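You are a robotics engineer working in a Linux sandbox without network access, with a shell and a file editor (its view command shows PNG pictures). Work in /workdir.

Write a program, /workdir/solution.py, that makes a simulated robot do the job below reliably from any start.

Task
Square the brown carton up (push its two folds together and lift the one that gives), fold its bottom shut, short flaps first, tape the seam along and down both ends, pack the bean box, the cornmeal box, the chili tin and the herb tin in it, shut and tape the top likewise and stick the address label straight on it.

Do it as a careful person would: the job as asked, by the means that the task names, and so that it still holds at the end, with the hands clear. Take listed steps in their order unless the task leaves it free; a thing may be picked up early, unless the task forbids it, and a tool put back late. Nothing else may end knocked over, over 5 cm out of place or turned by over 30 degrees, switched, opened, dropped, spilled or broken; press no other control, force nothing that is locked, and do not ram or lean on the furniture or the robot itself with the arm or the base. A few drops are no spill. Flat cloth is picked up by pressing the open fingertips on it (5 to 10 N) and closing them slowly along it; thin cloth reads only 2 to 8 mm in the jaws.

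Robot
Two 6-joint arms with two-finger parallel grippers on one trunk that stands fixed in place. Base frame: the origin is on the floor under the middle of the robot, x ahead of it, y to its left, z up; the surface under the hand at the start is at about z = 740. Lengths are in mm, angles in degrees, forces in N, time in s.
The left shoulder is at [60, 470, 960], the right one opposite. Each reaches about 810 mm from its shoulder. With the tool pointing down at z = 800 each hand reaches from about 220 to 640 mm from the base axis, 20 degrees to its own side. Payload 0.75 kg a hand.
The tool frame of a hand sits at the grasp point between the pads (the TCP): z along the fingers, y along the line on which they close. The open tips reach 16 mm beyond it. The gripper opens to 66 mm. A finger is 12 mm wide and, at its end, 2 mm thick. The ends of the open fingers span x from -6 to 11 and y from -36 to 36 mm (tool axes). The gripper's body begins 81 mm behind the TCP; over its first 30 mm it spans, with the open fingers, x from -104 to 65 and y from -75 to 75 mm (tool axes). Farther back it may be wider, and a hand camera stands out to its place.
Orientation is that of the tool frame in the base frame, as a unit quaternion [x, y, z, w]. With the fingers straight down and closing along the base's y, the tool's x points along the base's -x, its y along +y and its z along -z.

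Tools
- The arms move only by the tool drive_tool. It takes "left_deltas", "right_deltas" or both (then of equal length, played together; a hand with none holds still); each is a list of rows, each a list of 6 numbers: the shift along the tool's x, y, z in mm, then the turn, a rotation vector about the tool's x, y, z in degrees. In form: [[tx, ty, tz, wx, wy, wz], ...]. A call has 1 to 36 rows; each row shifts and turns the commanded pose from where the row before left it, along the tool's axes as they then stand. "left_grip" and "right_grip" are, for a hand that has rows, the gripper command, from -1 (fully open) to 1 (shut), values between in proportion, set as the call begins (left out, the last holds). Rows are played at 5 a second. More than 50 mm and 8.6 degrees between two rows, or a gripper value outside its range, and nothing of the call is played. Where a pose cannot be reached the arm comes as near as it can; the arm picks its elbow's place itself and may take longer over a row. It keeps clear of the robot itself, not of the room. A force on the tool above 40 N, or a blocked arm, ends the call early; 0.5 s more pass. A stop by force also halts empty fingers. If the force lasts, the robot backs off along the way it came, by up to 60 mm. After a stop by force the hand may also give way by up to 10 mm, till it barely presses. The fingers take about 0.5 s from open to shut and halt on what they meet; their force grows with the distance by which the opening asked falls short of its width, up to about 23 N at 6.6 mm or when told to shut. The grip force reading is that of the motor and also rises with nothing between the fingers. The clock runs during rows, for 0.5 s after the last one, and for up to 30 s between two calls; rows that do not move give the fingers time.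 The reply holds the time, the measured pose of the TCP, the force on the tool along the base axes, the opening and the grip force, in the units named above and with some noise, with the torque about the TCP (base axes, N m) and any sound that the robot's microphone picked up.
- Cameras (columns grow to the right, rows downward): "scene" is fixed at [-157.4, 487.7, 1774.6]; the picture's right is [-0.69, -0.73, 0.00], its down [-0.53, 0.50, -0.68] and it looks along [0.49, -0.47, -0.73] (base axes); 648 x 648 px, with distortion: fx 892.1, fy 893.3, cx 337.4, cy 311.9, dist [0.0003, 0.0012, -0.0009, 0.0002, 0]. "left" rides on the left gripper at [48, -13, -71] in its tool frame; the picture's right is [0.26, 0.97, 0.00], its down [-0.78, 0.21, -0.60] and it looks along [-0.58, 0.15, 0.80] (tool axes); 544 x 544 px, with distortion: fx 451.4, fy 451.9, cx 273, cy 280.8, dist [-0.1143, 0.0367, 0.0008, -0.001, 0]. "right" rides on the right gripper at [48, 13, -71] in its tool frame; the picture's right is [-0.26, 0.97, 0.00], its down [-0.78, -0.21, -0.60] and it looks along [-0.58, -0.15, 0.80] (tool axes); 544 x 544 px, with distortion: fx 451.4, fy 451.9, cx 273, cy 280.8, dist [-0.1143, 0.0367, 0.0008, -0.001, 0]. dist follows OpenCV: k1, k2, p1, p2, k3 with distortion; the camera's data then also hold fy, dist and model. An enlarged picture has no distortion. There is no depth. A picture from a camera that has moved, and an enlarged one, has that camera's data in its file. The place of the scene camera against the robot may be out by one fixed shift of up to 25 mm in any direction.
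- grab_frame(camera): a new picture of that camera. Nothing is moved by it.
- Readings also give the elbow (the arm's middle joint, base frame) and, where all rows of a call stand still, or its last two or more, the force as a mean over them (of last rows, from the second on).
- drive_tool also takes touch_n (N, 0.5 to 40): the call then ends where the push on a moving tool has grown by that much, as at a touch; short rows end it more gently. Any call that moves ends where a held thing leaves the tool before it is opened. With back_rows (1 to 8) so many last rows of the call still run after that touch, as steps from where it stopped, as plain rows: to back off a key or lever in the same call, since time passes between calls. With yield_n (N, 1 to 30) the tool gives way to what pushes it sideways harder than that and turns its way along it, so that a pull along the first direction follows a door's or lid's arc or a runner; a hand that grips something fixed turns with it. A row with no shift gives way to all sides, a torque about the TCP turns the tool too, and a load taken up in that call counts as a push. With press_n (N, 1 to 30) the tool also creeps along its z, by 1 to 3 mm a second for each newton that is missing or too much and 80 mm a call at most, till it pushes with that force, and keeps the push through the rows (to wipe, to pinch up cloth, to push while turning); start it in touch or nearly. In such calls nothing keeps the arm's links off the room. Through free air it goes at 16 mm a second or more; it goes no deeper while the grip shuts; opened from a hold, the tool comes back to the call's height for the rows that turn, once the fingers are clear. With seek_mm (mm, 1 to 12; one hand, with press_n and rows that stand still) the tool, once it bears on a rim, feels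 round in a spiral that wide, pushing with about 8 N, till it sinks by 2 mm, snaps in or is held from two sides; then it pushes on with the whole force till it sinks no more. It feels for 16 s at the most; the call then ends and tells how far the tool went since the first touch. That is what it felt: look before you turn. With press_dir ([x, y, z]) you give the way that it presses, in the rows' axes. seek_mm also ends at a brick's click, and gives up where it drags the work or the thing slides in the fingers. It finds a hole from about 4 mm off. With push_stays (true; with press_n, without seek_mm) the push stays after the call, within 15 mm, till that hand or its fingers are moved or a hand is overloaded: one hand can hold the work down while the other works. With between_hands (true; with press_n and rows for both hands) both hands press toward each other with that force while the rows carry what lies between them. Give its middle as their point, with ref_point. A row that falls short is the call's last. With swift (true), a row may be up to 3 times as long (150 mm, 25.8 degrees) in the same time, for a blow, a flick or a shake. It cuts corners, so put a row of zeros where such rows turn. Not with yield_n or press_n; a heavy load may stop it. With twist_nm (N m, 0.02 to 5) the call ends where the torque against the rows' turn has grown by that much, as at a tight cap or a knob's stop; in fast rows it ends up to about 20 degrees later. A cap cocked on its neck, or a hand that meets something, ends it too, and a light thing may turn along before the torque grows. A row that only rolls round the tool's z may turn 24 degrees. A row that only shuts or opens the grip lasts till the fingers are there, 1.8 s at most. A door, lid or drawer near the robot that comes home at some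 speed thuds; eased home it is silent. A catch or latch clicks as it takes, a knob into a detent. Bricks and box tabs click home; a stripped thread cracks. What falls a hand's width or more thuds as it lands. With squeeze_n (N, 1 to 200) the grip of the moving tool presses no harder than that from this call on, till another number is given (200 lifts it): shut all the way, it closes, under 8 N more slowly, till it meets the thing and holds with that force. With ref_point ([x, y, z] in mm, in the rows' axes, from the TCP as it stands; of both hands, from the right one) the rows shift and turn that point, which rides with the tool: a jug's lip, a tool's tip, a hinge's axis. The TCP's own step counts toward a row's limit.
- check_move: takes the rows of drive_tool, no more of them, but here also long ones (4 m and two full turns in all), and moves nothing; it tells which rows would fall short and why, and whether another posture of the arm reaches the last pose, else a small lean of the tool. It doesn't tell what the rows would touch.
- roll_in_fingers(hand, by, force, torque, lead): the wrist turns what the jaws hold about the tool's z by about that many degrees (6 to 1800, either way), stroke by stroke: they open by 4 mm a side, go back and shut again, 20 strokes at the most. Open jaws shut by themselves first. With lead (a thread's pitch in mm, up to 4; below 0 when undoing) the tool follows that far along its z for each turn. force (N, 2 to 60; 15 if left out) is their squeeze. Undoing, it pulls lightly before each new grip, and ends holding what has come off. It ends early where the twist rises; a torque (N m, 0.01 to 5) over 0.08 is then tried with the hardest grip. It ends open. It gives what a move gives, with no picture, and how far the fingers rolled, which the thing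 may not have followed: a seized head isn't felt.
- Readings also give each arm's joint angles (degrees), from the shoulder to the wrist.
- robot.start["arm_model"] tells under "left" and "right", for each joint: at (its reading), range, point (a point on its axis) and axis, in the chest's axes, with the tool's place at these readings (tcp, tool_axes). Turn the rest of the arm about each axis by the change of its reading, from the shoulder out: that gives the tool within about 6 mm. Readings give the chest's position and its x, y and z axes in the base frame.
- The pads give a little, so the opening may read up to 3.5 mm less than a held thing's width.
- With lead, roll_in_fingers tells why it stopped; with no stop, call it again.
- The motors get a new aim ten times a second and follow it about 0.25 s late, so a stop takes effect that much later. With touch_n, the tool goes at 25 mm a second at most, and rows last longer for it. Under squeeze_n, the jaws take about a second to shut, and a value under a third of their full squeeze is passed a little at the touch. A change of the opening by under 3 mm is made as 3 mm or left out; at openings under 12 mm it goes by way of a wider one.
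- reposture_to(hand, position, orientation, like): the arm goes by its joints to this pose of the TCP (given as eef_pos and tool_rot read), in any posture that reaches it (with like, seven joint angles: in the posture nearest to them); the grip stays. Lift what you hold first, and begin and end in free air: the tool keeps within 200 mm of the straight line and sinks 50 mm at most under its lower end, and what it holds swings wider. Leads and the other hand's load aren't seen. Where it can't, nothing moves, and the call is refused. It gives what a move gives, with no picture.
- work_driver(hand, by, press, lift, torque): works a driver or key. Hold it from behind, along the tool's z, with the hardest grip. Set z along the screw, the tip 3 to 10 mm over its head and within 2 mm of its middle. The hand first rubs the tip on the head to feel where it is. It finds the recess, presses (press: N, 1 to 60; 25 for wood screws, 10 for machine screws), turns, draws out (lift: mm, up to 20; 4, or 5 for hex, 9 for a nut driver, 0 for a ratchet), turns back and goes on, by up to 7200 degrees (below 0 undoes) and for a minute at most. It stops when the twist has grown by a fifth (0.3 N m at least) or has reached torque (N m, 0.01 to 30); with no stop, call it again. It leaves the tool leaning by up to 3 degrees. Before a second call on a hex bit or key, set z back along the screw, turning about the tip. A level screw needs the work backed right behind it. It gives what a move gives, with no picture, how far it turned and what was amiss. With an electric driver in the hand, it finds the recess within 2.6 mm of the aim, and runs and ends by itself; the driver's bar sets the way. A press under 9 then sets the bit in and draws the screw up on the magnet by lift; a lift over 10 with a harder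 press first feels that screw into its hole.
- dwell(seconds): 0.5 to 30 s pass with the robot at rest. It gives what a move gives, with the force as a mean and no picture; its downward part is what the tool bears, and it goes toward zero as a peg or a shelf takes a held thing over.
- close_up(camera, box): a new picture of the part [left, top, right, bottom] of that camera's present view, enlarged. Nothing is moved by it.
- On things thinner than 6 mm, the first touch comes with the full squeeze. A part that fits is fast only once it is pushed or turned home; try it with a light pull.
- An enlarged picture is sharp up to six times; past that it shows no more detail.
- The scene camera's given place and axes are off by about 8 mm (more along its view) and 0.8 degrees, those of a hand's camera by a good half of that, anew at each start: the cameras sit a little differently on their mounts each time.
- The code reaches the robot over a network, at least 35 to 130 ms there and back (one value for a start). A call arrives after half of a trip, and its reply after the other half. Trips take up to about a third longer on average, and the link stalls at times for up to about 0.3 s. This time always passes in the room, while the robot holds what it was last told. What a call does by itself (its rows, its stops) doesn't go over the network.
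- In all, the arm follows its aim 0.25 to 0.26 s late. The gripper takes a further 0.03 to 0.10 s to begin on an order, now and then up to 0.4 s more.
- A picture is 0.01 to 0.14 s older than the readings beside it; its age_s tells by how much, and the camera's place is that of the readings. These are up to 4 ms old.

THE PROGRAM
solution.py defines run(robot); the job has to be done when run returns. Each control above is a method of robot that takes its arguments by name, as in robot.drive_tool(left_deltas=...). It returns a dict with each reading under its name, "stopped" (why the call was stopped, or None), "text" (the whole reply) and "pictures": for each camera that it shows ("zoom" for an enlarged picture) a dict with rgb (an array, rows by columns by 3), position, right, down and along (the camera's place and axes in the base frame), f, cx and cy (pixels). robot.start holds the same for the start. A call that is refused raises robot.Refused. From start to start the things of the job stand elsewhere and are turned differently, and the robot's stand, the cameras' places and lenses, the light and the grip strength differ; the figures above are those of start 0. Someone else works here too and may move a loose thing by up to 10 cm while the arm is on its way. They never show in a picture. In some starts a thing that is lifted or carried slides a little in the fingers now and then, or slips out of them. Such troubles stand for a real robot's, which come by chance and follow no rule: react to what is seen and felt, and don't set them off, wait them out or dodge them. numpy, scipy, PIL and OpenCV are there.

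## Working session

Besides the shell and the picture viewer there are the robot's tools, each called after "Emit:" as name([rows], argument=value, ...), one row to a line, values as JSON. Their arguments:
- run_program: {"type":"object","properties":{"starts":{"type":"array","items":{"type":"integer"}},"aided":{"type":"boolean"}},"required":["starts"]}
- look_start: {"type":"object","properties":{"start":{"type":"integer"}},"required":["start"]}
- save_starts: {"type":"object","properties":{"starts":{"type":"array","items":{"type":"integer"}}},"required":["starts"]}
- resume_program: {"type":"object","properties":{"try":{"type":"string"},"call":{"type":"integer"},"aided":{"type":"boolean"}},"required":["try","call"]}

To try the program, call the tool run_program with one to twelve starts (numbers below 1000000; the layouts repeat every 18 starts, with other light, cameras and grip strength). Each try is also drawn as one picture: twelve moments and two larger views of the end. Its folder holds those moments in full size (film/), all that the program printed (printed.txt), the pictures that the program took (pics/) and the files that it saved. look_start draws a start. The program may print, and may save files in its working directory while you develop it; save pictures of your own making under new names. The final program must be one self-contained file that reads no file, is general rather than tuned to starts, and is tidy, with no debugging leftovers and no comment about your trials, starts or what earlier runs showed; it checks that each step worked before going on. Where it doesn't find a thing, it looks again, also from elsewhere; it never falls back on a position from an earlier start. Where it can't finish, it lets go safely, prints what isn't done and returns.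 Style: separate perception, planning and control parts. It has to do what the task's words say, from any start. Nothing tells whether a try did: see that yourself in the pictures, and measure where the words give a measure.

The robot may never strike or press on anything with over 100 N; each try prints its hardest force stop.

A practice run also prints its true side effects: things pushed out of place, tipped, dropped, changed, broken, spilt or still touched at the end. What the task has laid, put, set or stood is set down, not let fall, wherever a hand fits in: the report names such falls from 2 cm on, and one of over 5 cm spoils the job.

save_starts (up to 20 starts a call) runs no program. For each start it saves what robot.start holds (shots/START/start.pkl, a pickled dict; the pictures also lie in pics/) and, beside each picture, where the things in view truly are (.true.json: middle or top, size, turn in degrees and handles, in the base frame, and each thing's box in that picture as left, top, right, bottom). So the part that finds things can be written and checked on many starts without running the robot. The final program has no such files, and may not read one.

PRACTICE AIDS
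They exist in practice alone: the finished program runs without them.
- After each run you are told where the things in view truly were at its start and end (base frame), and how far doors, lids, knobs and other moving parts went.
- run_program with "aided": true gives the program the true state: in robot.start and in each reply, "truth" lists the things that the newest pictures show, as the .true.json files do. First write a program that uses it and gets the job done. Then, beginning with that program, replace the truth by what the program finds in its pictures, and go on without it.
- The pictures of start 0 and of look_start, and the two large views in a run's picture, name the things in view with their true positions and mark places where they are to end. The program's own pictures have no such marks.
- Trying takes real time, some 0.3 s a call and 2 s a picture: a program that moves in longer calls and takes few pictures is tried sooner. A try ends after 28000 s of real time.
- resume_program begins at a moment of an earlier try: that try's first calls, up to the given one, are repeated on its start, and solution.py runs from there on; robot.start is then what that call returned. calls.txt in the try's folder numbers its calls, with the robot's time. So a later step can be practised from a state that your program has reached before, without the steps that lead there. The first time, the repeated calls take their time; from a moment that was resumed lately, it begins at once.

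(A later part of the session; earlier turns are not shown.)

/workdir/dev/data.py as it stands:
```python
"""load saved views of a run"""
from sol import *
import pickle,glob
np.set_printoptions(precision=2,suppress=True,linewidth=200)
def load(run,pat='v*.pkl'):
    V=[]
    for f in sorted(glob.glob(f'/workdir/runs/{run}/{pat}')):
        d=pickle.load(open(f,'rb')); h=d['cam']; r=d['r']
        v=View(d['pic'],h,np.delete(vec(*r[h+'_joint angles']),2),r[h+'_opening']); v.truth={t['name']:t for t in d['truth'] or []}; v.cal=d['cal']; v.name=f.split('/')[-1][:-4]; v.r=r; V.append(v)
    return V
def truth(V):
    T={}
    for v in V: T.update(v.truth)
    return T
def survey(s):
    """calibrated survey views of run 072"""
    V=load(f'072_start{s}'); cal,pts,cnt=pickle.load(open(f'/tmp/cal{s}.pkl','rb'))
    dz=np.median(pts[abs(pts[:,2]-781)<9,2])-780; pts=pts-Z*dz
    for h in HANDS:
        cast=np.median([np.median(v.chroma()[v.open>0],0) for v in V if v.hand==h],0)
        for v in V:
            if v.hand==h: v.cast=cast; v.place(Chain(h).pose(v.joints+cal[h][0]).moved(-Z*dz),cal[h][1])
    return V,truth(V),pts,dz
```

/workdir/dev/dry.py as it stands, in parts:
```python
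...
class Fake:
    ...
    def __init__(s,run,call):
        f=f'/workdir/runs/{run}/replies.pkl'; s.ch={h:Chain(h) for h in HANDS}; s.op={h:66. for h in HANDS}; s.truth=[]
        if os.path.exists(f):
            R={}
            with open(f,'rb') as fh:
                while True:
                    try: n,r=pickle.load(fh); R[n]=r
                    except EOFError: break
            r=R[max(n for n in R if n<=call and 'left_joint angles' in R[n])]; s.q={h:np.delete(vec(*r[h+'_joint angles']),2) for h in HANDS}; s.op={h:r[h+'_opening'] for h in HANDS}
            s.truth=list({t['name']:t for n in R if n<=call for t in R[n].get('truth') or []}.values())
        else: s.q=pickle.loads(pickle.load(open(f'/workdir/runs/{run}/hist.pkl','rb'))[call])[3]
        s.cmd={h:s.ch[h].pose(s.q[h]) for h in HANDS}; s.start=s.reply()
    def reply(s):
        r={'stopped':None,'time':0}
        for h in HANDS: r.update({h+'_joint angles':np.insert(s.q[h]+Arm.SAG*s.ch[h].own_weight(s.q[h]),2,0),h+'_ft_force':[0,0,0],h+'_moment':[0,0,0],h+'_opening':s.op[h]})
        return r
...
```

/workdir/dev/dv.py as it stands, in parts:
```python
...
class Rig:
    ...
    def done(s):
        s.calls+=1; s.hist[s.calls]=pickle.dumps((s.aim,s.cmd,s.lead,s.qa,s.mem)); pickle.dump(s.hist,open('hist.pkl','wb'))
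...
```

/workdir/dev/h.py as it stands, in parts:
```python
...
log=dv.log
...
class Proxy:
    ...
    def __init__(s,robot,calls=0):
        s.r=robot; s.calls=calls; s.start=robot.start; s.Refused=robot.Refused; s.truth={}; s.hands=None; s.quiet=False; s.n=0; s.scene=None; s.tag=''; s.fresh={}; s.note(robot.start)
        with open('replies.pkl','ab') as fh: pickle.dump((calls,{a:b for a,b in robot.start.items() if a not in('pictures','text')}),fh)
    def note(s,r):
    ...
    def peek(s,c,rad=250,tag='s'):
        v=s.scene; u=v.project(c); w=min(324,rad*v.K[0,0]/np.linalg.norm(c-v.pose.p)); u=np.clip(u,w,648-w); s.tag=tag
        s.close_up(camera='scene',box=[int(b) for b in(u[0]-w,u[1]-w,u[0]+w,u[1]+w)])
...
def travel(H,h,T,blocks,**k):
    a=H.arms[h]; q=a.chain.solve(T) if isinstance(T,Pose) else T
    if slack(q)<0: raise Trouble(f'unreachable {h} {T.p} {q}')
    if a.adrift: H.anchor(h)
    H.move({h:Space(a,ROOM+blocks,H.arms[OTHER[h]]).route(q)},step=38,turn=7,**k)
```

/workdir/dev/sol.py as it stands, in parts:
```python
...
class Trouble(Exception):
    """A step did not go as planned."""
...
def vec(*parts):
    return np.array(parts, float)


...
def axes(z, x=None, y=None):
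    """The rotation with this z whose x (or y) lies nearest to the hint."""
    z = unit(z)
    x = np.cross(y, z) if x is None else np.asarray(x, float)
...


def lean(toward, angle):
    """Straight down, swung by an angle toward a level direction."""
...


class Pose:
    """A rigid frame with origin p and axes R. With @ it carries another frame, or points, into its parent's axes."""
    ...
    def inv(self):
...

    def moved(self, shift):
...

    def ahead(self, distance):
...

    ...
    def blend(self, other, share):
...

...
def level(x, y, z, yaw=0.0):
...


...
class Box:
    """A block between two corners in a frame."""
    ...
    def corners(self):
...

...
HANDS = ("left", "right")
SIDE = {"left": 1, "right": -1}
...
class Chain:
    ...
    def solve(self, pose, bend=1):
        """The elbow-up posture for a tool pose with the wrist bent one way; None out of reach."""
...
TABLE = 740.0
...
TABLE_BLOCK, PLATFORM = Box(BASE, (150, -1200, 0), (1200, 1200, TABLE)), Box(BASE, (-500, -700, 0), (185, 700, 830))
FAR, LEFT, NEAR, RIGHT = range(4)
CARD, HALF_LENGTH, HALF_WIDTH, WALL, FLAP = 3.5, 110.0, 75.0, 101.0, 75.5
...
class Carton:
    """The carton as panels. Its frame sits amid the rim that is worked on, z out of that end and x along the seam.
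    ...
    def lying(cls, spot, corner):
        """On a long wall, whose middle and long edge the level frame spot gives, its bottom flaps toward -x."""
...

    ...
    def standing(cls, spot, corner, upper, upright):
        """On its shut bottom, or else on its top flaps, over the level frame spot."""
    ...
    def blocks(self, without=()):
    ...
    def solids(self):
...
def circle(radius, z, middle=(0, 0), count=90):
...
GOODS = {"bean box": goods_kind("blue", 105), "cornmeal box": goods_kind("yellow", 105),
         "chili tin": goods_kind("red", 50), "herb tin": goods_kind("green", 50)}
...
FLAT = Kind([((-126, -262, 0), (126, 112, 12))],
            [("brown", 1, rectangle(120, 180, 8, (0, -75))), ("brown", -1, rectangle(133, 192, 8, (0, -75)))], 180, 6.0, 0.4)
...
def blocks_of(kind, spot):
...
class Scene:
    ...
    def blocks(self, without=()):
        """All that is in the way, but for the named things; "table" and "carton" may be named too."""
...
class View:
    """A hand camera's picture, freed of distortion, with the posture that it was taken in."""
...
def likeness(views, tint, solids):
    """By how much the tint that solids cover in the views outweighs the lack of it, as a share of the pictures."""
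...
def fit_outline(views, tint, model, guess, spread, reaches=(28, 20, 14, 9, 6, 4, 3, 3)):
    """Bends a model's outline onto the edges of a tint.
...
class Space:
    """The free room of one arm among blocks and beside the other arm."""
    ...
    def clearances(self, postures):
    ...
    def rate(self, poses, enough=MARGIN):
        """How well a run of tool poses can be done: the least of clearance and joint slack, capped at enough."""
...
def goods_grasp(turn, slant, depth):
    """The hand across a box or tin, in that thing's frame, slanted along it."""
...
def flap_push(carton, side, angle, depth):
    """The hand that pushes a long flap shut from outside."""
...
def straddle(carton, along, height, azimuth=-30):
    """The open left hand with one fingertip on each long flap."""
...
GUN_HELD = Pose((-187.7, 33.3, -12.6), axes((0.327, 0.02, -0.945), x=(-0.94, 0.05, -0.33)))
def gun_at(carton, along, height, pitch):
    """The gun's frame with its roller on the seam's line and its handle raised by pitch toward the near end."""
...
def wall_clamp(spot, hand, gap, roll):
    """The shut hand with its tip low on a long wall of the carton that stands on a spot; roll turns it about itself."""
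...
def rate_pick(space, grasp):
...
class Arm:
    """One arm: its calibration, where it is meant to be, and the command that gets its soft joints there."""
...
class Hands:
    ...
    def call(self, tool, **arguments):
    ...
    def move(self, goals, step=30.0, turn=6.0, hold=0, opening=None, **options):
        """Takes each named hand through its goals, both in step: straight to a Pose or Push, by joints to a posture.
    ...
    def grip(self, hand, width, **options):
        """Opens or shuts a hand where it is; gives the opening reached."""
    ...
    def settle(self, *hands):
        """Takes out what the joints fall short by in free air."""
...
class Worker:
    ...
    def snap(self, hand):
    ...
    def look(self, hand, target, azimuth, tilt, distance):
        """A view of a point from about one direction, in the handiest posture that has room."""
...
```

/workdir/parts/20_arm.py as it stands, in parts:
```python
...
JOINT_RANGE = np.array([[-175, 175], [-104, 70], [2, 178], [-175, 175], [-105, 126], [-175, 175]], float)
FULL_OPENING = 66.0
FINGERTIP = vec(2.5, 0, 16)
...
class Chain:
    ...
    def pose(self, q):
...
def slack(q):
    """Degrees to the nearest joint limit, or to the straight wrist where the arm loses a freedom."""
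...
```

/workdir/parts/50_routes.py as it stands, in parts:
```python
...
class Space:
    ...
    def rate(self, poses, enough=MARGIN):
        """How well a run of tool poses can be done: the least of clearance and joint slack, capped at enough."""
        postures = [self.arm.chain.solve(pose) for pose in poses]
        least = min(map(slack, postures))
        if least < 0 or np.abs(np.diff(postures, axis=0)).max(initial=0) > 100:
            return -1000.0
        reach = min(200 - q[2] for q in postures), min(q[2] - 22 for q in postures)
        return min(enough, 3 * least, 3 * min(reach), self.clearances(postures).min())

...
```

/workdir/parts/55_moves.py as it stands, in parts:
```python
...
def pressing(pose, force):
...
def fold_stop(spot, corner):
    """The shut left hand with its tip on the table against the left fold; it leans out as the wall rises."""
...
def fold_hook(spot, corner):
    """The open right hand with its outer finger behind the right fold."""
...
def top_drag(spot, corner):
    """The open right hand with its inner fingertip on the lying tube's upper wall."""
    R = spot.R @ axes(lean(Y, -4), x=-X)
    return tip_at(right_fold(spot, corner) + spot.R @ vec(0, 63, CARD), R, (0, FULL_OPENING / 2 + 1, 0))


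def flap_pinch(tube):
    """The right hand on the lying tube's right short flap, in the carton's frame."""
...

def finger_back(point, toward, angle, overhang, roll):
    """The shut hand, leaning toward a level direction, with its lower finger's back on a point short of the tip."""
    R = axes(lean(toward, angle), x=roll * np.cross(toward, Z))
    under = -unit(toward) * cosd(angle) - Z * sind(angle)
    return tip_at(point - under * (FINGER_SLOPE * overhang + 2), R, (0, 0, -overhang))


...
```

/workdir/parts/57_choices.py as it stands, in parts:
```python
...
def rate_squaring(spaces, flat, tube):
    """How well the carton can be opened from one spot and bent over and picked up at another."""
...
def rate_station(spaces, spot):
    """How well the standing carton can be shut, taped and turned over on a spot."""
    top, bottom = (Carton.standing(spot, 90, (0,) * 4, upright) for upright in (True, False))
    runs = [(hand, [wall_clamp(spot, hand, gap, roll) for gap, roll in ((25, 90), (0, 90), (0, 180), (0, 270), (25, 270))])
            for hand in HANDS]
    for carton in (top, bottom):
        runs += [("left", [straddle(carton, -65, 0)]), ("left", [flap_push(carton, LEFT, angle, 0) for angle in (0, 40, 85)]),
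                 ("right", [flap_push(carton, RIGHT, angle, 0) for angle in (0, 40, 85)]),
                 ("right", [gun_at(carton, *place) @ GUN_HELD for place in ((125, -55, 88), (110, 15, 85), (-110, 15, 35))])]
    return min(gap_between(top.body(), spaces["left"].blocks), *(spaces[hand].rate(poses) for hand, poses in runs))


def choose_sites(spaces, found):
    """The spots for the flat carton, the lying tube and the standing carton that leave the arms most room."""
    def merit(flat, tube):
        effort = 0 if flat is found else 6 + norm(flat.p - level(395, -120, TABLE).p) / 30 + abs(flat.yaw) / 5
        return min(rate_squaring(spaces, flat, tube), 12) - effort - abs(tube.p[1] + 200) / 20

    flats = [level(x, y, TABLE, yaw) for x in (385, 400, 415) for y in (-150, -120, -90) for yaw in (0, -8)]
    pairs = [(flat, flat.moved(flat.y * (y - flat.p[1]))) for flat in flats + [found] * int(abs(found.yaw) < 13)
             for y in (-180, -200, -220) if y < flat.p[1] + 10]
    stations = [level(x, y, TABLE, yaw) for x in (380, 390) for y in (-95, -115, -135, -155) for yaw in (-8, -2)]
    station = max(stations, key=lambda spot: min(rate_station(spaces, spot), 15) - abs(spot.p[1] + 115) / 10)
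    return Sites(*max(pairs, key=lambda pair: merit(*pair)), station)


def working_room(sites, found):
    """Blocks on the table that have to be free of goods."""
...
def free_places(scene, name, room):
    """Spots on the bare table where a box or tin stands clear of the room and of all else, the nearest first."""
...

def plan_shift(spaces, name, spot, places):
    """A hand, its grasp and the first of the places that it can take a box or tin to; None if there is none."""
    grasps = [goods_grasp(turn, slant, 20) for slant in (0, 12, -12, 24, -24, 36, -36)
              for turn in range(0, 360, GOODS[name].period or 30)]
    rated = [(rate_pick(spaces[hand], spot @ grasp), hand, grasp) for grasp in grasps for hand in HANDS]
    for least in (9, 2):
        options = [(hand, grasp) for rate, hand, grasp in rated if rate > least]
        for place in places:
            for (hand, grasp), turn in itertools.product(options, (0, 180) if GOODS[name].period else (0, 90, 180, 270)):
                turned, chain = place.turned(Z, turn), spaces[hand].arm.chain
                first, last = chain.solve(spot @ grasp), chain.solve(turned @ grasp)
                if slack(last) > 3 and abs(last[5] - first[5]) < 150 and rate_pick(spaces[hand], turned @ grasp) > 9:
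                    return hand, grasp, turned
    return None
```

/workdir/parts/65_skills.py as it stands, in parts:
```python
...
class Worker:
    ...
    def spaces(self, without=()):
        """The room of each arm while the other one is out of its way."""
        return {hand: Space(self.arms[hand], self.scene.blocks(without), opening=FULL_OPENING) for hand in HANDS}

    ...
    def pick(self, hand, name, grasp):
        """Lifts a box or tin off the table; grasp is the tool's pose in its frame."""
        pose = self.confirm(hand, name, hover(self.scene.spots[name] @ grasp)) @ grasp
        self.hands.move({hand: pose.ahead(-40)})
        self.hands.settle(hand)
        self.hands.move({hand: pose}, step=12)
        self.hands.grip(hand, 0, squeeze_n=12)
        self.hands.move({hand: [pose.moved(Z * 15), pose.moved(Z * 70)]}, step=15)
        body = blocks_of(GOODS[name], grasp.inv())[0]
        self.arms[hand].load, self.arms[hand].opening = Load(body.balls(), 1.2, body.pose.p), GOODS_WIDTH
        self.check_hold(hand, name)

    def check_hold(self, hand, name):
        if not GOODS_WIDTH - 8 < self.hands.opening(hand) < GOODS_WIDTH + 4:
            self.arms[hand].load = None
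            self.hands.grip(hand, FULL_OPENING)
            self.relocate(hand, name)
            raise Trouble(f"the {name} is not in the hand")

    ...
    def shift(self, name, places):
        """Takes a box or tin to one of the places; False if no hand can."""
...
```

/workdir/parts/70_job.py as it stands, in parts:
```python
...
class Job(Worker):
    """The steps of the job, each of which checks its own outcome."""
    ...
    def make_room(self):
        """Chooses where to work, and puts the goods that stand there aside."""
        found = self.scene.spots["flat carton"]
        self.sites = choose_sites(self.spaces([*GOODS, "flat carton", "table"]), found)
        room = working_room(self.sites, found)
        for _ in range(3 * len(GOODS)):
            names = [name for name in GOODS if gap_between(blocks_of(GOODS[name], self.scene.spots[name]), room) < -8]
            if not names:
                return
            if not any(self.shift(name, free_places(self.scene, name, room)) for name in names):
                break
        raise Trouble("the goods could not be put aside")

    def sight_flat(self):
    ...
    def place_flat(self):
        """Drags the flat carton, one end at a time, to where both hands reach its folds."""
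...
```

```bash
cd /workdir; cat > /tmp/t.py <<'E'
from data import *
sc=pickle.load(open('/tmp/scene12.pkl','rb')); arms={h:Arm(h) for h in HANDS}
sp=lambda w,o=66:{h:Space(arms[h],sc.blocks(w),opening=o) for h in HANDS}
S=sp([*GOODS,'flat carton','table'])
for spot in (level(385,-115,740,-8),level(385,-145,740,-8)):
  top, bottom = (Carton.standing(spot, 90, (0,) * 4, upright) for upright in (True, False))
  runs = [(hand, [wall_clamp(spot, hand, gap, roll) for gap, roll in ((25, 90), (0, 90), (0, 180), (0, 270), (25, 270))]) for hand in HANDS]
  for carton in (top, bottom):
    runs += [("left", [straddle(carton, -65, 0)]), ("left", [flap_push(carton, LEFT, angle, 0) for angle in (0, 40, 85)]),
             ("right", [flap_push(carton, RIGHT, angle, 0) for angle in (0, 40, 85)]),
             ("right", [gun_at(carton, *place) @ GUN_HELD for place in ((125, -55, 88), (110, 15, 85), (0,15,60),(-110, 15, 35))])]
  for h,P in runs:
    Q=[arms[h].chain.solve(p) for p in P]
    print(h,round(S[h].rate(P)),[None if q is None else q.astype(int).tolist() for q in Q], [int(S[h].clearances(q)[0]) for q in Q if q is not None])
n='cornmeal box'
for o in (66,58):
  for h in HANDS:
    print(o,h,[round(rate_pick(sp([n,'bean box'],o)[h],sc.spots[n]@goods_grasp(t,s,20))) for s in(0,12,-12,24,-24,36,-36) for t in(0,180)])
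E
./py /tmp/t.py
```

```text
left -61 [[36, 50, 91, 105, 62, 128], [39, 51, 87, 106, 60, 130], [39, 52, 86, 106, 60, 40], [39, 52, 86, 105, 60, -49], [36, 50, 89, 104, 62, -50]] [-42, -27, -61, -25, -42]
right 22 [[8, 35, 133, 104, 75, 100], [13, 36, 131, 108, 73, 102], [13, 36, 130, 108, 73, 12], [13, 36, 130, 108, 73, -77], [8, 36, 132, 103, 74, -78]] [59, 63, 74, 75, 67]
left 22 [[73, 41, 77, -49, 32, 71]] [55]
left 22 [[43, 39, 94, 114, 62, -49], [49, 42, 84, 105, 49, -37], [51, 47, 78, 93, 41, -28]] [44, 61, 54]
right 22 [[16, 23, 131, 111, 75, -66], [25, 23, 125, 112, 60, -60], [29, 27, 121, 110, 50, -58]] [134, 160, 143]
right -1000 [[19, 31, 86, 85, 55, 68], [21, 21, 88, 80, 53, 75], [44, -4, 130, 121, 30, 17], [89, -4, 146, -146, 46, -73]] [165, 223, 187, 106]
left 22 [[73, 35, 73, -39, 39, 59]] [118]
left 22 [[43, 30, 93, 109, 58, -38], [49, 34, 83, 96, 47, -25], [51, 40, 77, 83, 41, -14]] [116, 123, 99]
right 22 [[16, 10, 130, 107, 71, -52], [25, 11, 123, 104, 56, -44], [29, 16, 120, 99, 47, -42]] [198, 200, 182]
right -1000 [[19, 26, 80, 77, 57, 82], [21, 18, 79, 72, 56, 90], [44, -11, 121, 93, 25, 48], [89, -16, 139, -131, 31, -93]] [202, 228, 249, 180]
left -46 [[39, 52, 85, 106, 60, 131], [42, 54, 81, 106, 57, 133], [41, 54, 80, 106, 57, 43], [41, 54, 79, 106, 57, -45], [39, 52, 84, 105, 60, -47]] [-21, 0, -45, 2, -19]
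right 22 [[2, 35, 133, 98, 76, 100], [7, 36, 132, 103, 75, 101], [7, 36, 131, 102, 75, 11], [7, 36, 131, 102, 75, -77], [2, 35, 132, 98, 76, -78]] [59, 63, 63, 63, 62]
left 22 [[74, 46, 66, -44, 36, 65]] [55]
left 22 [[46, 42, 88, 114, 59, -46], [51, 46, 77, 103, 46, -33], [53, 52, 69, 89, 39, -21]] [55, 82, 81]
right 22 [[11, 22, 132, 106, 78, -66], [20, 21, 128, 108, 63, -60], [24, 26, 124, 107, 53, -59]] [123, 156, 143]
right -1000 [[16, 30, 89, 84, 58, 66], [17, 19, 91, 80, 57, 73], [39, -8, 133, 116, 34, 20], [89, -9, 152, -147, 46, -73]] [165, 224, 187, 106]
left 22 [[74, 41, 61, -36, 44, 55]] [118]
left 22 [[46, 34, 87, 109, 55, -36], [51, 38, 75, 94, 45, -20], [53, 44, 68, 79, 40, -8]] [121, 136, 117]
right 22 [[11, 8, 131, 102, 74, -51], [20, 9, 126, 100, 60, -45], [24, 14, 123, 97, 50, -43]] [190, 200, 182]
right -1000 [[16, 24, 83, 78, 60, 79], [17, 16, 82, 73, 60, 87], [39, -15, 125, 91, 30, 49], [89, -23, 145, -130, 31, -94]] [202, 231, 249, 180]
66 left [-1, -1000, -1000, -4, -4, -1000, -1000, -7, -7, -1000, -1000, -4, -4, -1000]
66 right [-1000, -1000, -1000, -4, -4, -1000, -1000, -7, -7, -1000, -1000, -4, -4, -1000]
58 left [3, -1000, -1000, -1, -1, -1000, -1000, -4, -4, -1000, -1000, -1, -1, -1000]
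58 right [-1000, -1000, -1000, -1, -1, -1000, -1000, -4, -4, -1000, -1000, -1, -1, -1000]
```

```bash
cd /workdir; cut -c1-190 runs/056_start11/log.txt | grep -v "^   carton" | head -60; grep -n "" runs/043_start11/log.txt | cut -c1-170 | tail -14
```

```text
#165 l [ 330. -116.  934.] e [  5.  -18.2  62.3] [-6. -5. -2.] F [-2.  3. 25.] M [-0.54, 0.01, -0.25] op 66.1 q [ 76  46  53 -44  59  71]
(130, -4, -52, 90, 0, (0, 0)) None F [ 0.7  0.4 -3. ] [-0.07, 0.08, -0.02] roller [130.   -3.5 -57.8]
   TRUE roller [127.5  18.8 -62.1] theta 92 yaw -22 tilt 90 carton [ 387. -108.]
(123, -4, -52, 90, 0, (-4, 0)) None F [10.2  2.7 -4.9] [-0.01, -0.68, -0.04] roller [124.4  -5.5 -69.3]
   TRUE roller [127.  -17.5 -76. ] theta 90 yaw 16 tilt 90 carton [ 387. -108.]
(123, -4, -52, 90, 0, (-7, 0)) None F [10.3  2.2 -5.1] [0.08, -0.99, -0.03] roller [121.1  -4.3 -69.2]
   TRUE roller [124.1  -8.3 -76.2] theta 90 yaw 7 tilt 90 carton [ 387. -108.]
(123, -4, -30, 90, 0, (-7, 0)) None F [ 7.8  1.1 -7.3] [0.23, -0.85, -0.08] roller [120.   -0.9 -48.6]
   TRUE roller [125.3  -7.6 -56.6] theta 89 yaw 10 tilt 90 carton [ 387. -108.]
    {'heard': 'rip'}
(123, -4, 0, 90, 0, (-7, 0)) rip F [-1.1 -2.3 -7.1] [0.21, -0.7, 0.0] roller [119.3  -0.4 -13.4]
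   TRUE roller [125.4  -2.3 -21.8] theta 89 yaw 5 tilt 90 carton [ 387. -108.]
(123, -4, 20, 90, 0, (0, 0)) None F [-9.1 -3.1 -7.3] [0.11, 0.04, -0.01] roller [123.1  -4.6  14.9]
   TRUE roller [128.3  -9.9   6.7] theta 89 yaw 8 tilt 90 carton [ 387. -108.]
(110, -4, 22, 88, 0, (0, 0)) None F [12.6  3.8 -0.4] [0.02, -0.41, 0.04] roller [118.4  -9.7  11. ]
   TRUE roller [121.5  -8.7   4.3] theta 87 yaw 0 tilt 90 carton [ 387. -108.]
    {'heard': 'rip'}
(106, -4, 19, 86, 0, (0, -7)) rip F [13.6  4.5 -2.7] [0.27, -0.8, 0.07] roller [119.  -17.6 -11.3]
   TRUE roller [126.2  -6.6 -18.5] theta 84 yaw -11 tilt 88 carton [ 387. -108.]
    {'heard': 'rip'}
(20, -5, 17, 72, 0, (0, -7)) rip F [4.5 2.  2.8] [0.05, -0.34, 0.05] roller [23.5 -7.6  8.8]
   TRUE roller [64.  -5.1 14. ] theta 59 yaw 1 tilt 88 carton [ 387. -108.]
#184 l [362.  13. 988.] e [ 1.5 -0.  -6.1] [ 2. -0.  0.] F [ 2. -6.  0.] M [0.03, -0.02, 0.01] op 66.1 q [ 68  20  88 -46  49  71]
    {'heard': 'rip, rip, rip, rip'}
(-50, -7, 13, 50, 2, (0, -7)) rip, rip, rip, rip F [2.6 1.6 0.7] [0.08, -0.23, 0.0] roller [-49.4 -10.2   2.2]
   TRUE roller [-29.9   0.3  14.2] theta 43 yaw 4 tilt 88 carton [ 387. -110.]
    {'heard': 'rip, rip'}
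(-104, -8, 8, 30, 4, (0, -7)) rip, rip F [ 2.1  1.6 -0.3] [0.1, -0.16, 0.01] roller [-103.6  -11.9   -3.5]
   TRUE roller [-95.8   7.   12. ] theta 26 yaw 8 tilt 89 carton [ 387. -110.]
#189 l [ 405. -104.  942.] e [ 1.4 -0.5 -4. ] [ 1. -0. -0.] F [ 1. -1.  2.] M [0.08, 0.02, -0.02] op 66.1 q [ 61  40  62 -14  34  18]
    {'heard': 'rip'}
#190 l [ 405. -103.  933.] e [25.7 -8.8 70.3] [-7. -5.  1.] F [ 2.  2. 29.] M [0.32, -0.41, 0.34] op 66.1 q [ 61  40  64 -14  31  19]
(-120, -7, 12, 20, 4, (0, 0)) None F [ 0.1 -0.8 -0.7] [-0.15, 0.37, -0.01] roller [-117.4   -6.4    7.7]
   TRUE roller [-118.3   15.3   17.3] theta 18 yaw 9 tilt 90 carton [ 387. -112.]
(-124, -7, -6, 18, 4, (0, 0)) None F [-0.3 -0.1  0.6] [-0.11, 0.2, 0.02] roller [-122.1   -3.6   -5.9]
   TRUE roller [-123.4   18.6    4.6] theta 15 yaw 9 tilt 90 carton [ 387. -112.]
(-115, -7, -8, 18, 4, (7, 0)) None F [-0.9 -3.1 -1.3] [0.13, -0.25, 0.01] roller [-101.7   -8.4    2.3]
   TRUE roller [-103.3   14.9   12.3] theta 14 yaw 8 tilt 91 carton [ 387. -112.]
(-115, -7, -30, 18, 4, (7, 0)) None F [-0.2  0.6  5.5] [0.22, -1.08, 0.06] roller [-96.9  -4.5  -6.7]
   TRUE roller [-95.4  14.4  12. ] theta 9 yaw 7 tilt 90 carton [ 387. -112.]
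(-115, -7, -52, 18, 4, (7, 0)) None F [-1.1  0.9  6.9] [0.28, -1.33, 0.0] roller [-94.3  -4.4 -28.1]
   TRUE roller [-86.6  17.1  11.9] theta 3 yaw 7 tilt 90 carton [ 387. -112.]
(-150, -7, -40, 30, 4, (0, 0)) None F [-0.3  0.4 -8.5] [0.03, 0.27, 0.01] roller [-148.7   -4.   -42.5]
   TRUE roller [-160.2   15.3  -50.3] theta 34 yaw 10 tilt 91 carton [ 387. -112.]
(-170, -50, 40, 45, 4, (0, 0)) None F [-0.9  0.5 -6.4] [-0.06, 0.22, 0.0] roller [-169.6  -47.3   36.2]
   TRUE roller [-179.9  -37.    26.2] theta 48 yaw 10 tilt 91 carton [ 387. -112.]
1:   carton [376.0, -37.0, 866.0] -171.0 90 in [388.0, -113.0, 911.0] kb=45 kw=90 fb=48 ft=6 lb=87 lt=1 lw=90 rb=87 rw=90
2:[ 387.5 -113.   916.5] 9.0
3:#145 l [ 317. -123. 1021.] e [-1.3 -2.2 -4.6] [ 1. -0. -0.] F [-2.  8. -2.] M [-0.02, -0.01, -0.05] op 66.1 q [ 77  47  33 -38  73  58]
4:#147 l [ 318. -124.  975.] e [-0.  -2.9 -5.1] [ 1. -1. -0.] F [ 1. -9.  4.] M [0.04, 0.04, 0.0] op 66.1 q [ 77  46  44 -40  66  64]
5:   carton [376.0, -37.0, 866.0] -171.0 90 in [388.0, -113.0, 911.0] kb=51 kw=90 fb=50 ft=6 lb=87 lt=1 lw=90 rb=87 rt=-1 rw=90
6:#149 l [ 318. -124.  957.] e [ 0.3 -3.3  6.8] [-0. -1. -0.] F [-0. -2.  7.] M [0.01, 0.03, 0.03] op 65.8 q [ 77  46  49 -43  62  69]
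7:   carton [376.0, -36.0, 866.0] -171.0 90 in [387.0, -111.0, 911.0] kb=64 kw=90 fb=67 ft=7 lb=88 lt=1 lw=90 rb=88 rt=-1 rw=90
8:#151 l [ 319. -127.  943.] e [ 0.6 -5.9 15.4] [-1. -2. -1.] F [-1. -2. 10.] M [0.03, 0.03, 0.03] op 65.8 q [ 77  46  51 -44  59  71]
9:   carton [375.0, -35.0, 866.0] -171.0 90 in [387.0, -110.0, 911.0] kb=78 kt=-1 kw=90 fb=82 ft=8 lb=89 lt=1 lw=90 rb=89 rt=-1 rw=90
10:#153 r [ 347. -514.  922.] e [-4.1  4.8 -7.9] [ 1.  1. -0.] F [ 4. -1. -0.] M [0.01, 0.04, 0.01] op 65.8 q [-10 -10 129   4  54 -15]
11:#155 r [ 346. -513.  758.] e [-4.9  6.1 -2.1] [ 1.  1. -1.] F [-9. -1. 31.] M [-1.08, 0.46, -0.3] op 65.8 q [-10  16 139  10  17 -22]
12:#156 r [ 348. -525.  758.] e [-3.3 -6.6 -2.1] [ 1. -1. -2.] F [ -7. -11.  27.] M [-0.4, 0.52, 0.11] op 20.3 q [-13  16 139  11  16 -24]
13:#157 r [ 345. -515.  945.] e [ -6.4   3.4 -14.9] [ 1.  2. -0.] F [ 0. -0. -7.] M [-0.09, 0.24, 0.02] op 19.9 q [-11 -12 126   3  60 -15]
14:UNREACHABLE swing right [ 590.8 -217.3 1160.6] []
```

```bash
cd /workdir; python3 - <<'E'
p='parts/57_choices.py'; s=open(p).read()
s=s.replace('''    runs = [(hand, [wall_clamp(spot, hand, gap, roll) for gap, roll in ((25, 90), (0, 90), (0, 180), (0, 270), (25, 270))])
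            for hand in HANDS]''','''    turn = (12, 90, 0), (0, 90, 0), (0, 180, 110), (0, 270, 0), (12, 270, 0)
    runs = [(hand, [wall_clamp(spot.moved(Z * rise), hand, gap, roll) for gap, roll, rise in turn]) for hand in HANDS]''')
s=s.replace("((125, -55, 88), (110, 15, 85), (-110, 15, 35))","((125, -55, 95), (110, 15, 75), (-110, 15, 75))")
s=s.replace("for y in (-150, -120, -90) for yaw in (0, -8)]","for y in (-200, -175, -150, -120, -90) for yaw in (0, -8)]")
s=s.replace("for y in (-180, -200, -220) if y < flat.p[1] + 10]","for y in (-180, -200, -220) if y < flat.p[1] + 5]")
s=s.replace("for y in (-95, -115, -135, -155)","for y in (-100, -115, -130, -145, -160)")
s=s.replace("- abs(spot.p[1] + 115) / 10)","- abs(spot.p[1] + 115) / 20)")
a=s.index("def plan_shift")
s=s[:a]+'''def goods_grasps(name, slants=(0, 12, -12, 24, -24, 36, -36)):
    return [goods_grasp(turn, slant, 20) for slant in slants for turn in range(0, 360, GOODS[name].period or 30)]


def plan_shift(spaces, name, spot, places):
    """A hand, its grasp and the first of the places that it can take a box or tin to; None if there is none."""
    rated = [(rate_pick(spaces[hand], spot @ grasp), hand, grasp) for grasp in goods_grasps(name) for hand in HANDS]
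    options = [option for option in rated if option[0] > 6] or [option for option in rated if option[0] > -2]
    for place in places if options else ():
        for (_, hand, grasp), turn in itertools.product(options, range(0, 360, GOODS[name].period or 90)):
            turned, chain = place.turned(Z, turn), spaces[hand].arm.chain
            first, last = chain.solve(spot @ grasp), chain.solve(turned @ grasp)
            if slack(last) > 3 and abs(last[5] - first[5]) < 150 and rate_pick(spaces[hand], turned @ grasp) > 9:
                return hand, grasp, turned
    return None


def within_reach(space, places, grasps):
    """Those of the places where a hand can take a thing with one of the grasps."""
    return (place for place in places if any(rate_pick(space, place @ grasp) > 9 for grasp in grasps))
'''
open(p,'w').write(s)
p='parts/65_skills.py'; s=open(p).read()
s=s.replace("Space(self.arms[hand], self.scene.blocks(without), opening=FULL_OPENING)","Space(self.arms[hand], self.scene.blocks(without), opening=GRASP_OPENING)")
s=s.replace("        self.hands.move({hand: pose.ahead(-40)})\n","        self.hands.move({hand: pose.ahead(-40)}, opening={hand: GRASP_OPENING})\n")
s=s.replace("        self.arms[hand].load = None\n        self.hands.grip(hand, FULL_OPENING)\n        self.hands.move({hand: [pose.ahead","        self.arms[hand].load = None\n        self.hands.grip(hand, GRASP_OPENING)\n        self.hands.move({hand: [pose.ahead")
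open(p,'w').write(s)
p='parts/20_arm.py'; s=open(p).read()
s=s.replace("FULL_OPENING = 66.0","FULL_OPENING, GRASP_OPENING = 66.0, 62.0"); open(p,'w').write(s)
p='parts/70_job.py'; s=open(p).read()
s=s.replace('''            if not any(self.shift(name, free_places(self.scene, name, room)) for name in names):
                break
        raise Trouble("the goods could not be put aside")
''','''            if not (any(self.shift(name, free_places(self.scene, name, room)) for name in names)
                    or any(self.hand_over(name, "left", goods_grasps(name, (0, 24, -24))) for name in names)):
                break
        raise Trouble("the goods could not be put aside")
''')
open(p,'w').write(s)
p='parts/65_skills.py'; s=open(p).read()
s+='''
    def hand_over(self, name, hand, grasps):
        """Takes a box or tin to where a hand can get it with one of the grasps; False if that cannot be done."""
        flat = blocks_of(FLAT, self.scene.spots["flat carton"]) if "flat carton" in self.scene.spots else []
        places = free_places(self.scene, name, [Box(block.pose, -block.half - 25, block.half + 25) for block in flat])
        return self.shift(name, within_reach(self.spaces([name])[hand], places, grasps))
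'''
open(p,'w').write(s)
E
./build; cat > dev/t_sites.py <<'E'
from data import *
import sys,time
def draw(sc,room,moves):
    im=np.full((560,1300,3),255,np.uint8); px=lambda p:(int(520-p[1]),int(760-p[0]))
    for p in sc.bare: cv2.circle(im,px(p),2,(200,230,200),-1)
    def box(b,c,t=1): cv2.polylines(im,[cv2.convexHull(np.array([px(p) for p in b.corners()]))],True,c,t)
    for b in room: box(b,(255,200,120))
    for b in sc.blocks(['table'])[1:]: box(b,(0,0,0),2)
    for n,a,b in moves: box(blocks_of(GOODS[n],a)[0],(0,0,255)); cv2.line(im,px(a.p),px(b.p),(0,0,255))
    return cv2.resize(im,None,fx=.5,fy=.5,interpolation=cv2.INTER_AREA)
class Virt(Job):
    def __init__(s,sc): s.scene=sc; s.arms={h:Arm(h) for h in HANDS}; s.moves=[]
    def park(s,*h): pass
    def pick(s,h,n,g): pass
    def set_down(s,h,n,g,p): print('   ',n,h,p.p[:2].round(),round(p.yaw),'slant',round(np.degrees(np.arccos(-g.z[2])))); s.moves.append((n,s.scene.spots[n],p)); s.scene.spots[n]=p
if __name__=='__main__':
  ims=[]
  for s in sys.argv[1:]:
    J=Virt(pickle.load(open(f'/tmp/scene{s}.pkl','rb'))); t=time.time()
    try: J.make_room()
    except Trouble as e: print(e)
    si=J.sites; S=J.spaces([*GOODS,'flat carton','table'])
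    print(s,[(v.p[:2].round().tolist(),round(v.yaw)) for v in si],round(rate_squaring(S,si.flat,si.tube)),round(rate_station(S,si.station)),round(time.time()-t,1))
    ims.append(draw(J.scene,working_room(si,J.scene.spots['flat carton']),J.moves))
  while len(ims)%2: ims.append(ims[0]*0)
  cv2.imwrite('pics/a.jpg',np.vstack([np.hstack(ims[i:i+2]) for i in range(0,len(ims),2)]))
E
time ./py dev/t_sites.py 11 5 9 12 13 7
```

```text
    bean box left [380. 260.] 0 slant 0
11 [([374.0, -108.0], 0), ([374.0, -200.0], 0), ([380.0, -115.0], -8)] 17 -1000 1.0
    herb tin left [440. 120.] 0 slant 0
    bean box right [340. -80.] 0 slant 0
    bean box left [590. 170.] 0 slant 24
5 [([385.0, -150.0], 0), ([385.0, -220.0], 0), ([380.0, -115.0], -8)] 11 -1000 4.2
    bean box left [340. 180.] 0 slant 0
    cornmeal box left [520. 200.] 60 slant 12
    herb tin left [610. 170.] 0 slant 12
9 [([385.0, -120.0], 0), ([385.0, -200.0], 0), ([380.0, -115.0], -8)] 12 -1000 1.7
    bean box left [560. 160.] -60 slant 0
    cornmeal box left [540. 280.] 0 slant 0
    chili tin left [330. 230.] 0 slant 0
    herb tin right [540.  20.] 0 slant 36
12 [([400.0, -175.0], -8), ([397.0, -200.0], -8), ([380.0, -115.0], -8)] 12 -1000 2.0
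    cornmeal box left [500. 100.] -30 slant 0
13 [([369.0, -58.0], -1), ([367.0, -200.0], -1), ([380.0, -115.0], -8)] 17 -1000 1.3
    bean box left [320. 100.] 90 slant 0
    herb tin left [370. 210.] 0 slant 0
7 [([400.0, -120.0], 0), ([400.0, -200.0], 0), ([380.0, -115.0], -8)] 20 -1000 1.3
real	0m12.036s
user	0m11.600s
sys	0m0.534s
```

```bash
cd /workdir; cat > /tmp/t.py <<'E'
from data import *
a=Arm('right')
for up in (True,False):
 for spot in (level(385,-115,740,-8),level(385,-115,740,0),level(385,-155,740,-8)):
  c=Carton.standing(spot,90,(0,)*4,up)
  print(up,spot.p,spot.yaw)
  for pl in ((125,-55,95),(125,15,95),(110,15,75),(0,15,75),(-110,15,75),(-110,15,55),(-125,15,25),(-125,-55,25)):
    T=gun_at(c,*pl)@GUN_HELD; q=a.chain.solve(T); print('  ',pl,None if q is None else q.astype(int),None if q is None else (a.chain.solve(T,-1).astype(int)[3:],int(Space(a,[PLATFORM],opening=22).clearances(q)[0])))
E
./py /tmp/t.py
```

```text
True [ 385. -115.  740.] -8.0
   (125, -55, 95) [18 36 78 81 59 79] (array([ -98,  -59, -100]), 194)
   (125, 15, 95) [18 31 72 75 61 91] (array([-104,  -61,  -88]), 204)
   (110, 15, 75) [24 15 99 87 47 59] (array([ -92,  -47, -120]), 232)
   (0, 15, 75) [ 35   0 119  98  38  51] (array([ -81,  -38, -128]), 218)
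   (-110, 15, 75) [ 52 -11 133 116  24  40] (array([ -63,  -24, -139]), 160)
   (-110, 15, 55) [  71  -13  141 -176   22  -37] (array([  3, -22, 142]), 137)
   (-125, 15, 25) [  99    4  146 -138   60  -82] (array([ 41, -60,  97]), 76)
   (-125, -55, 25) [  99   22  145 -143   73  -70] (array([ 36, -73, 109]), 6)
True [ 385. -115.  740.] 0.0
   (125, -55, 95) [19 43 66 77 66 84] (array([-102,  -66,  -95]), 179)
   (125, 15, 95) [19 39 59 72 69 95] (array([-107,  -69,  -84]), 189)
   (110, 15, 75) [24 19 92 82 55 61] (array([ -97,  -55, -118]), 226)
   (0, 15, 75) [ 31   3 115  91  48  53] (array([ -88,  -48, -126]), 230)
   (-110, 15, 75) [ 45 -12 133 101  37  48] (array([ -78,  -37, -131]), 166)
   (-110, 15, 55) [ 62 -18 145 144  26  -5] (array([-35, -26, 174]), 138)
   (-125, 15, 25) [  95   -1  156 -152   59  -74] (array([ 27, -59, 105]), 76)
   (-125, -55, 25) [  95   20  156 -156   79  -64] (array([ 23, -79, 115]), 6)
True [ 385. -155.  740.] -8.0
   (125, -55, 95) [13 34 81 80 63 76] (array([ -99,  -63, -103]), 198)
   (125, 15, 95) [13 29 76 76 65 88] (array([-103,  -65,  -91]), 208)
   (110, 15, 75) [ 19  12 102  86  52  57] (array([ -93,  -52, -122]), 235)
   (0, 15, 75) [ 28  -3 123  95  44  50] (array([ -84,  -44, -129]), 218)
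   (-110, 15, 75) [ 46 -17 138 108  29  45] (array([ -71,  -29, -134]), 160)
   (-110, 15, 55) [ 67 -21 148 173  21 -28] (array([ -6, -21, 151]), 137)
   (-125, 15, 25) [ 101    0  153 -137   62  -81] (array([ 42, -62,  98]), 76)
   (-125, -55, 25) [ 101   20  153 -142   78  -66] (array([ 37, -78, 113]), 6)
False [ 385. -115.  740.] -8.0
   (125, -55, 95) [18 31 72 75 61 91] (array([-104,  -61,  -88]), 204)
   (125, 15, 95) [ 18  29  62  69  65 104] (array([-110,  -65,  -75]), 209)
   (110, 15, 75) [24 10 90 75 49 76] (array([-104,  -49, -103]), 237)
   (0, 15, 75) [ 35  -5 110  80  38  74] (array([ -99,  -38, -105]), 249)
   (-110, 15, 75) [ 52 -17 123  80  22  79] (array([ -99,  -22, -100]), 231)
   (-110, 15, 55) [  71  -22  132 -164    5  -48] (array([ 15,  -5, 131]), 210)
   (-125, 15, 25) [  99   -9  141 -128   47  -99] (array([ 51, -47,  80]), 150)
   (-125, -55, 25) [  99    4  145 -138   59  -83] (array([ 41, -59,  96]), 80)
False [ 385. -115.  740.] 0.0
   (125, -55, 95) [19 39 59 72 69 95] (array([-107,  -69,  -84]), 189)
   (125, 15, 95) [ 19  38  47  68  73 108] (array([-111,  -73,  -71]), 191)
   (110, 15, 75) [24 15 83 74 58 76] (array([-105,  -58, -103]), 231)
   (0, 15, 75) [ 31  -2 107  78  49  71] (array([-101,  -49, -108]), 248)
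   (-110, 15, 75) [ 45 -18 123  80  36  74] (array([ -99,  -36, -105]), 235)
   (-110, 15, 55) [ 62 -26 136 104  15  37] (array([ -75,  -15, -142]), 212)
   (-125, 15, 25) [  95  -20  151 -142   40  -91] (array([ 37, -40,  88]), 150)
   (-125, -55, 25) [  95   -3  156 -152   58  -75] (array([ 27, -58, 104]), 80)
False [ 385. -155.  740.] -8.0
   (125, -55, 95) [13 29 76 75 65 88] (array([-104,  -65,  -91]), 209)
   (125, 15, 95) [ 13  26  66  70  68 101] (array([-109,  -68,  -78]), 214)
   (110, 15, 75) [19  8 94 76 54 73] (array([-103,  -54, -106]), 240)
   (0, 15, 75) [ 28  -8 114  80  44  72] (array([ -99,  -44, -107]), 250)
   (-110, 15, 75) [ 46 -24 128  78  28  79] (array([-101,  -28, -100]), 231)
   (-110, 15, 55) [ 67 -30 138 146   4  -1] (array([-33,  -4, 178]), 210)
   (-125, 15, 25) [ 101  -17  149 -125   47 -101] (array([ 54, -47,  78]), 150)
   (-125, -55, 25) [ 101   -1  153 -136   61  -81] (array([ 43, -61,  98]), 80)
```

```bash
cd /workdir; python3 - <<'E'
p='parts/50_routes.py'; s=open(p).read()
s=s.replace(".max(initial=0) > 100",".max(initial=0) > 130"); open(p,'w').write(s)
p='parts/55_moves.py'; s=open(p).read()
s=s.replace('''    R = spot.R @ axes(lean(Y, -4), x=-X)
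''','''    R = spot.R @ axes(lean(Y, np.interp(corner, (88, 108), (4, -4))), x=-X)
''')
s=s.replace('''def finger_back(''','''def turning_up(tube, goal):
    """Frames that take the carton from lying to standing, about its middle and with its lowest corner well up."""
    middle, frames = Pose(-Z * WALL / 2), []
    for share in np.linspace(0, 1, 13):
        frame = (tube.pose @ middle).blend(goal.pose @ middle, share) @ middle.inv()
        lowest = np.vstack(Carton(frame, tube.corner).solids())[:, 2].min()
        frames.append(frame.moved(Z * (TABLE + np.interp(share, (0, 0.2, 0.8, 1), (25, 50, 50, 30)) - lowest)))
    return frames


def finger_back(''')
open(p,'w').write(s)
p='parts/70_job.py'; s=open(p).read()
s+='''
    def open_flat(self, height):
        """Pushes the folds together and lifts the right one, by a fingertip this high; gives the spot."""
        hands, flat = self.hands, self.scene.spots["flat carton"]
        outward = {hand: flat.y * SIDE[hand] for hand in HANDS}
        starts = {"left": fold_stop(flat, 2), "right": fold_hook(flat, 2).moved(Z * (height - 9))}
        for hand, opening in (("right", FULL_OPENING), ("left", 0)):
            self.travel(hand, starts[hand].moved(outward[hand] * 8 + Z * 45), opening)
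        hands.move({hand: starts[hand].moved(outward[hand] * 8 + Z * 6) for hand in HANDS}, step=12)
        hands.move({"left": pressing(starts["left"].moved(outward["left"] * 8), -3 * Z),
                    "right": starts["right"].moved(outward["right"] * 8)}, step=4)
        hands.settle("right")

        def squeezes(stages):
            return {"left": [pressing(fold_stop(flat, corner), force * outward["right"] - 3 * Z) for corner, force in stages],
                    "right": [pressing(fold_hook(flat, corner).moved(Z * (height - 9) * (corner < 20)), force * outward["left"])
                              for corner, force in stages]}

        hands.move(squeezes([(2, 3), (2, 15), (4, 24), (10, 26), (20, 16), (32, 9), (45, 5)]), step=7)
        views = [self.snap(hand) for hand in HANDS]
        return max((2, 45), key=lambda corner: likeness(views, "brown", Carton.lying(flat, corner).solids())) == 45

    def bend_over(self):
        """Opens the carton on, and bends it so far past square that it springs back to square."""
        hands, flat, tube = self.hands, self.scene.spots.pop("flat carton"), self.sites.tube
        tube = flat.moved(flat.y * ((tube.p - flat.p) @ flat.y))
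        stages = [(flat.blend(tube, share), 45 + 43 * share) for share in np.linspace(0.1, 1, 10)]
        hands.move({"left": [pressing(fold_stop(*stage).moved(Z * 2), -2 * flat.y) for stage in stages],
                    "right": [pressing(fold_hook(*stage), 2 * flat.y) for stage in stages]}, step=12)
        hands.move({"right": pressing(top_drag(tube, 88), -8 * Z)}, step=5, turn=3)
        away = fold_stop(tube, 88).ahead(-30)
        hands.move({"left": [away, away.moved(tube.y * 110 + Z * 130)]})
        hands.move({"right": [pressing(top_drag(tube, corner), -7 * Z) for corner in np.linspace(92, 135, 10)]}, step=8, hold=3)
        hands.move({"right": [pressing(top_drag(tube, corner), -4 * Z) for corner in np.linspace(130, 105, 6)]
                    + [top_drag(tube, 100).moved(Z * 50)]}, step=12)
        self.scene.carton = Carton.lying(tube, 90)
        self.sight_tube(tube)

    def sight_tube(self, spot):
        views = [self.look("right", spot @ vec(-30, 0, 75), 40, 35, 400), self.look("left", spot @ vec(-30, 0, 75), -55, 45, 420)]
        values, _, share = fit_outline(views, "brown", lambda v: Carton.lying(level(v[0], v[1], TABLE, v[2]), v[3]).solids(),
                                       (*spot.p[:2], spot.yaw, 90), (20, 20, 6, 8), (40, 28, 20, 14, 9, 6, 4, 3, 3))
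        self.scene.carton = Carton.lying(level(*values[:2], TABLE, values[2]), values[3])

    def square(self):
        for height in (10, 7, 13):
            if self.open_flat(height):
                return self.bend_over()
            self.hands.move({hand: self.hands.pose(hand).moved(Z * 50 + Y * 20 * SIDE[hand]) for hand in HANDS})
            self.place_flat()
        raise Trouble("the carton's folds did not give")

    def stand(self):
        """Takes the tube by a short flap and stands it on the station, bottom up."""
        hands, tube = self.hands, self.scene.carton
        goal = Carton.standing(self.sites.station, tube.corner, (0, 0, 0, 0), False)
        pinch = flap_pinch(tube)
        self.park("left")
        self.travel("right", (tube.pose @ pinch).ahead(-50), 40)
        hands.move({"right": tube.pose @ pinch}, step=12)
        if not 0.5 < hands.grip("right", 0, squeeze_n=200) < 7:
            raise Trouble("the flap is not in the hand")
        hands.move({"right": [frame @ pinch for frame in turning_up(tube, goal)]}, step=20)
        hands.move({"right": goal.pose @ pinch}, step=6)
        hands.grip("right", 30)
        hands.move({"right": (goal.pose @ pinch).ahead(-50)}, step=15)
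        self.scene.carton = goal
'''
open(p,'w').write(s)
E
./build
cat > dev/stage.py <<'E'
"""runs stages of the Job with checkpoints; resumes by matching robot.start"""
from h import *
import glob,re
def checkpoint(P,J,name):
    H=J.hands; r,rep=H.robot,H.reply; H.robot=None; H.reply={a:b for a,b in rep.items() if a not in('pictures','text')}
    with open(f'ck_{P.calls:04d}_{name}.pkl','wb') as f: pickle.dump((H.reply['time'],H.reply['left_joint angles']+H.reply['right_joint angles']),f); pickle.dump((P.calls,name,J.__dict__,P.truth),f)
    H.robot,H.reply=r,rep; log(f'== CK {P.calls} before {name} t={rep["time"]}')
def begin(robot):
    s=os.getcwd().split('_start')[-1]; st=robot.start
    P=Proxy(robot); J=Job(P); name=None
    if st['time']>0:
        best=None
        for f in sorted(glob.glob(f'/workdir/runs/*_start{s}/ck_*.pkl')):
            with open(f,'rb') as fh: t,q=pickle.load(fh)
            e=abs(t-st['time'])+np.abs(vec(*q)-(st['left_joint angles']+st['right_joint angles'])).sum()
            if best is None or e<=best[0]: best=e,f
        with open(best[1],'rb') as fh: pickle.load(fh); P.calls,name,d,P.truth=pickle.load(fh)
        J.__dict__.update(d); J.hands.robot=P; J.hands.reply=st; log('resumed',best)
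    P.hands=J.hands; P.scene=None
    f=f'/workdir/runs/scene_{s}.pkl'
    if 'scene' in (st.get('pictures') or {}) and st['time']==0: pickle.dump({a:b for a,b in st['pictures']['scene'].items()},open(f,'wb'))
    if os.path.exists(f): P.scene=dv.View(pickle.load(open(f,'rb')))
    return P,J,name
def report(P,J):
    K=J.scene.carton; f=J.scene.spots.get('flat carton')
    P.peek((K.pose.p-Z*40) if K else f.p-Y*60 if f else vec(400,-100,740),330); P.carton()
    if K: log('   est',K.pose.p,'yaw',round(K.pose.yaw,1),'corner',round(K.corner,1),K.upper)
    elif f: log('   est',f.p,round(f.yaw-90,1))
def stages(robot,names,until=None,loud=()):
    P,J,first=begin(robot)
    names=names[names.index(first) if first else 0:]
    for n in names:
        if n!=first and n!='survey': P.quiet=True; J.hands.call('dwell',seconds=0.5); checkpoint(P,J,n)
        if n==until: break
        P.quiet=n not in loud
        try: getattr(J,n)() if isinstance(n,str) else n(P,J)
        except Trouble as e: log('TROUBLE',n,e,traceback.format_exc().splitlines()[-8:-1:3]); report(P,J); break
        report(P,J)
    return P,J
E
cat > dev/exp.py <<'E'
from stage import *
def run(robot):
    P,J=stages(robot,['survey','make_room','place_flat','square','stand','shut'],'shut',('place_flat','square','stand'))
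    log(J.sites and [(v.p[:2].round().tolist(),round(v.yaw)) for v in J.sites])
E
```

```text
(no output)
```

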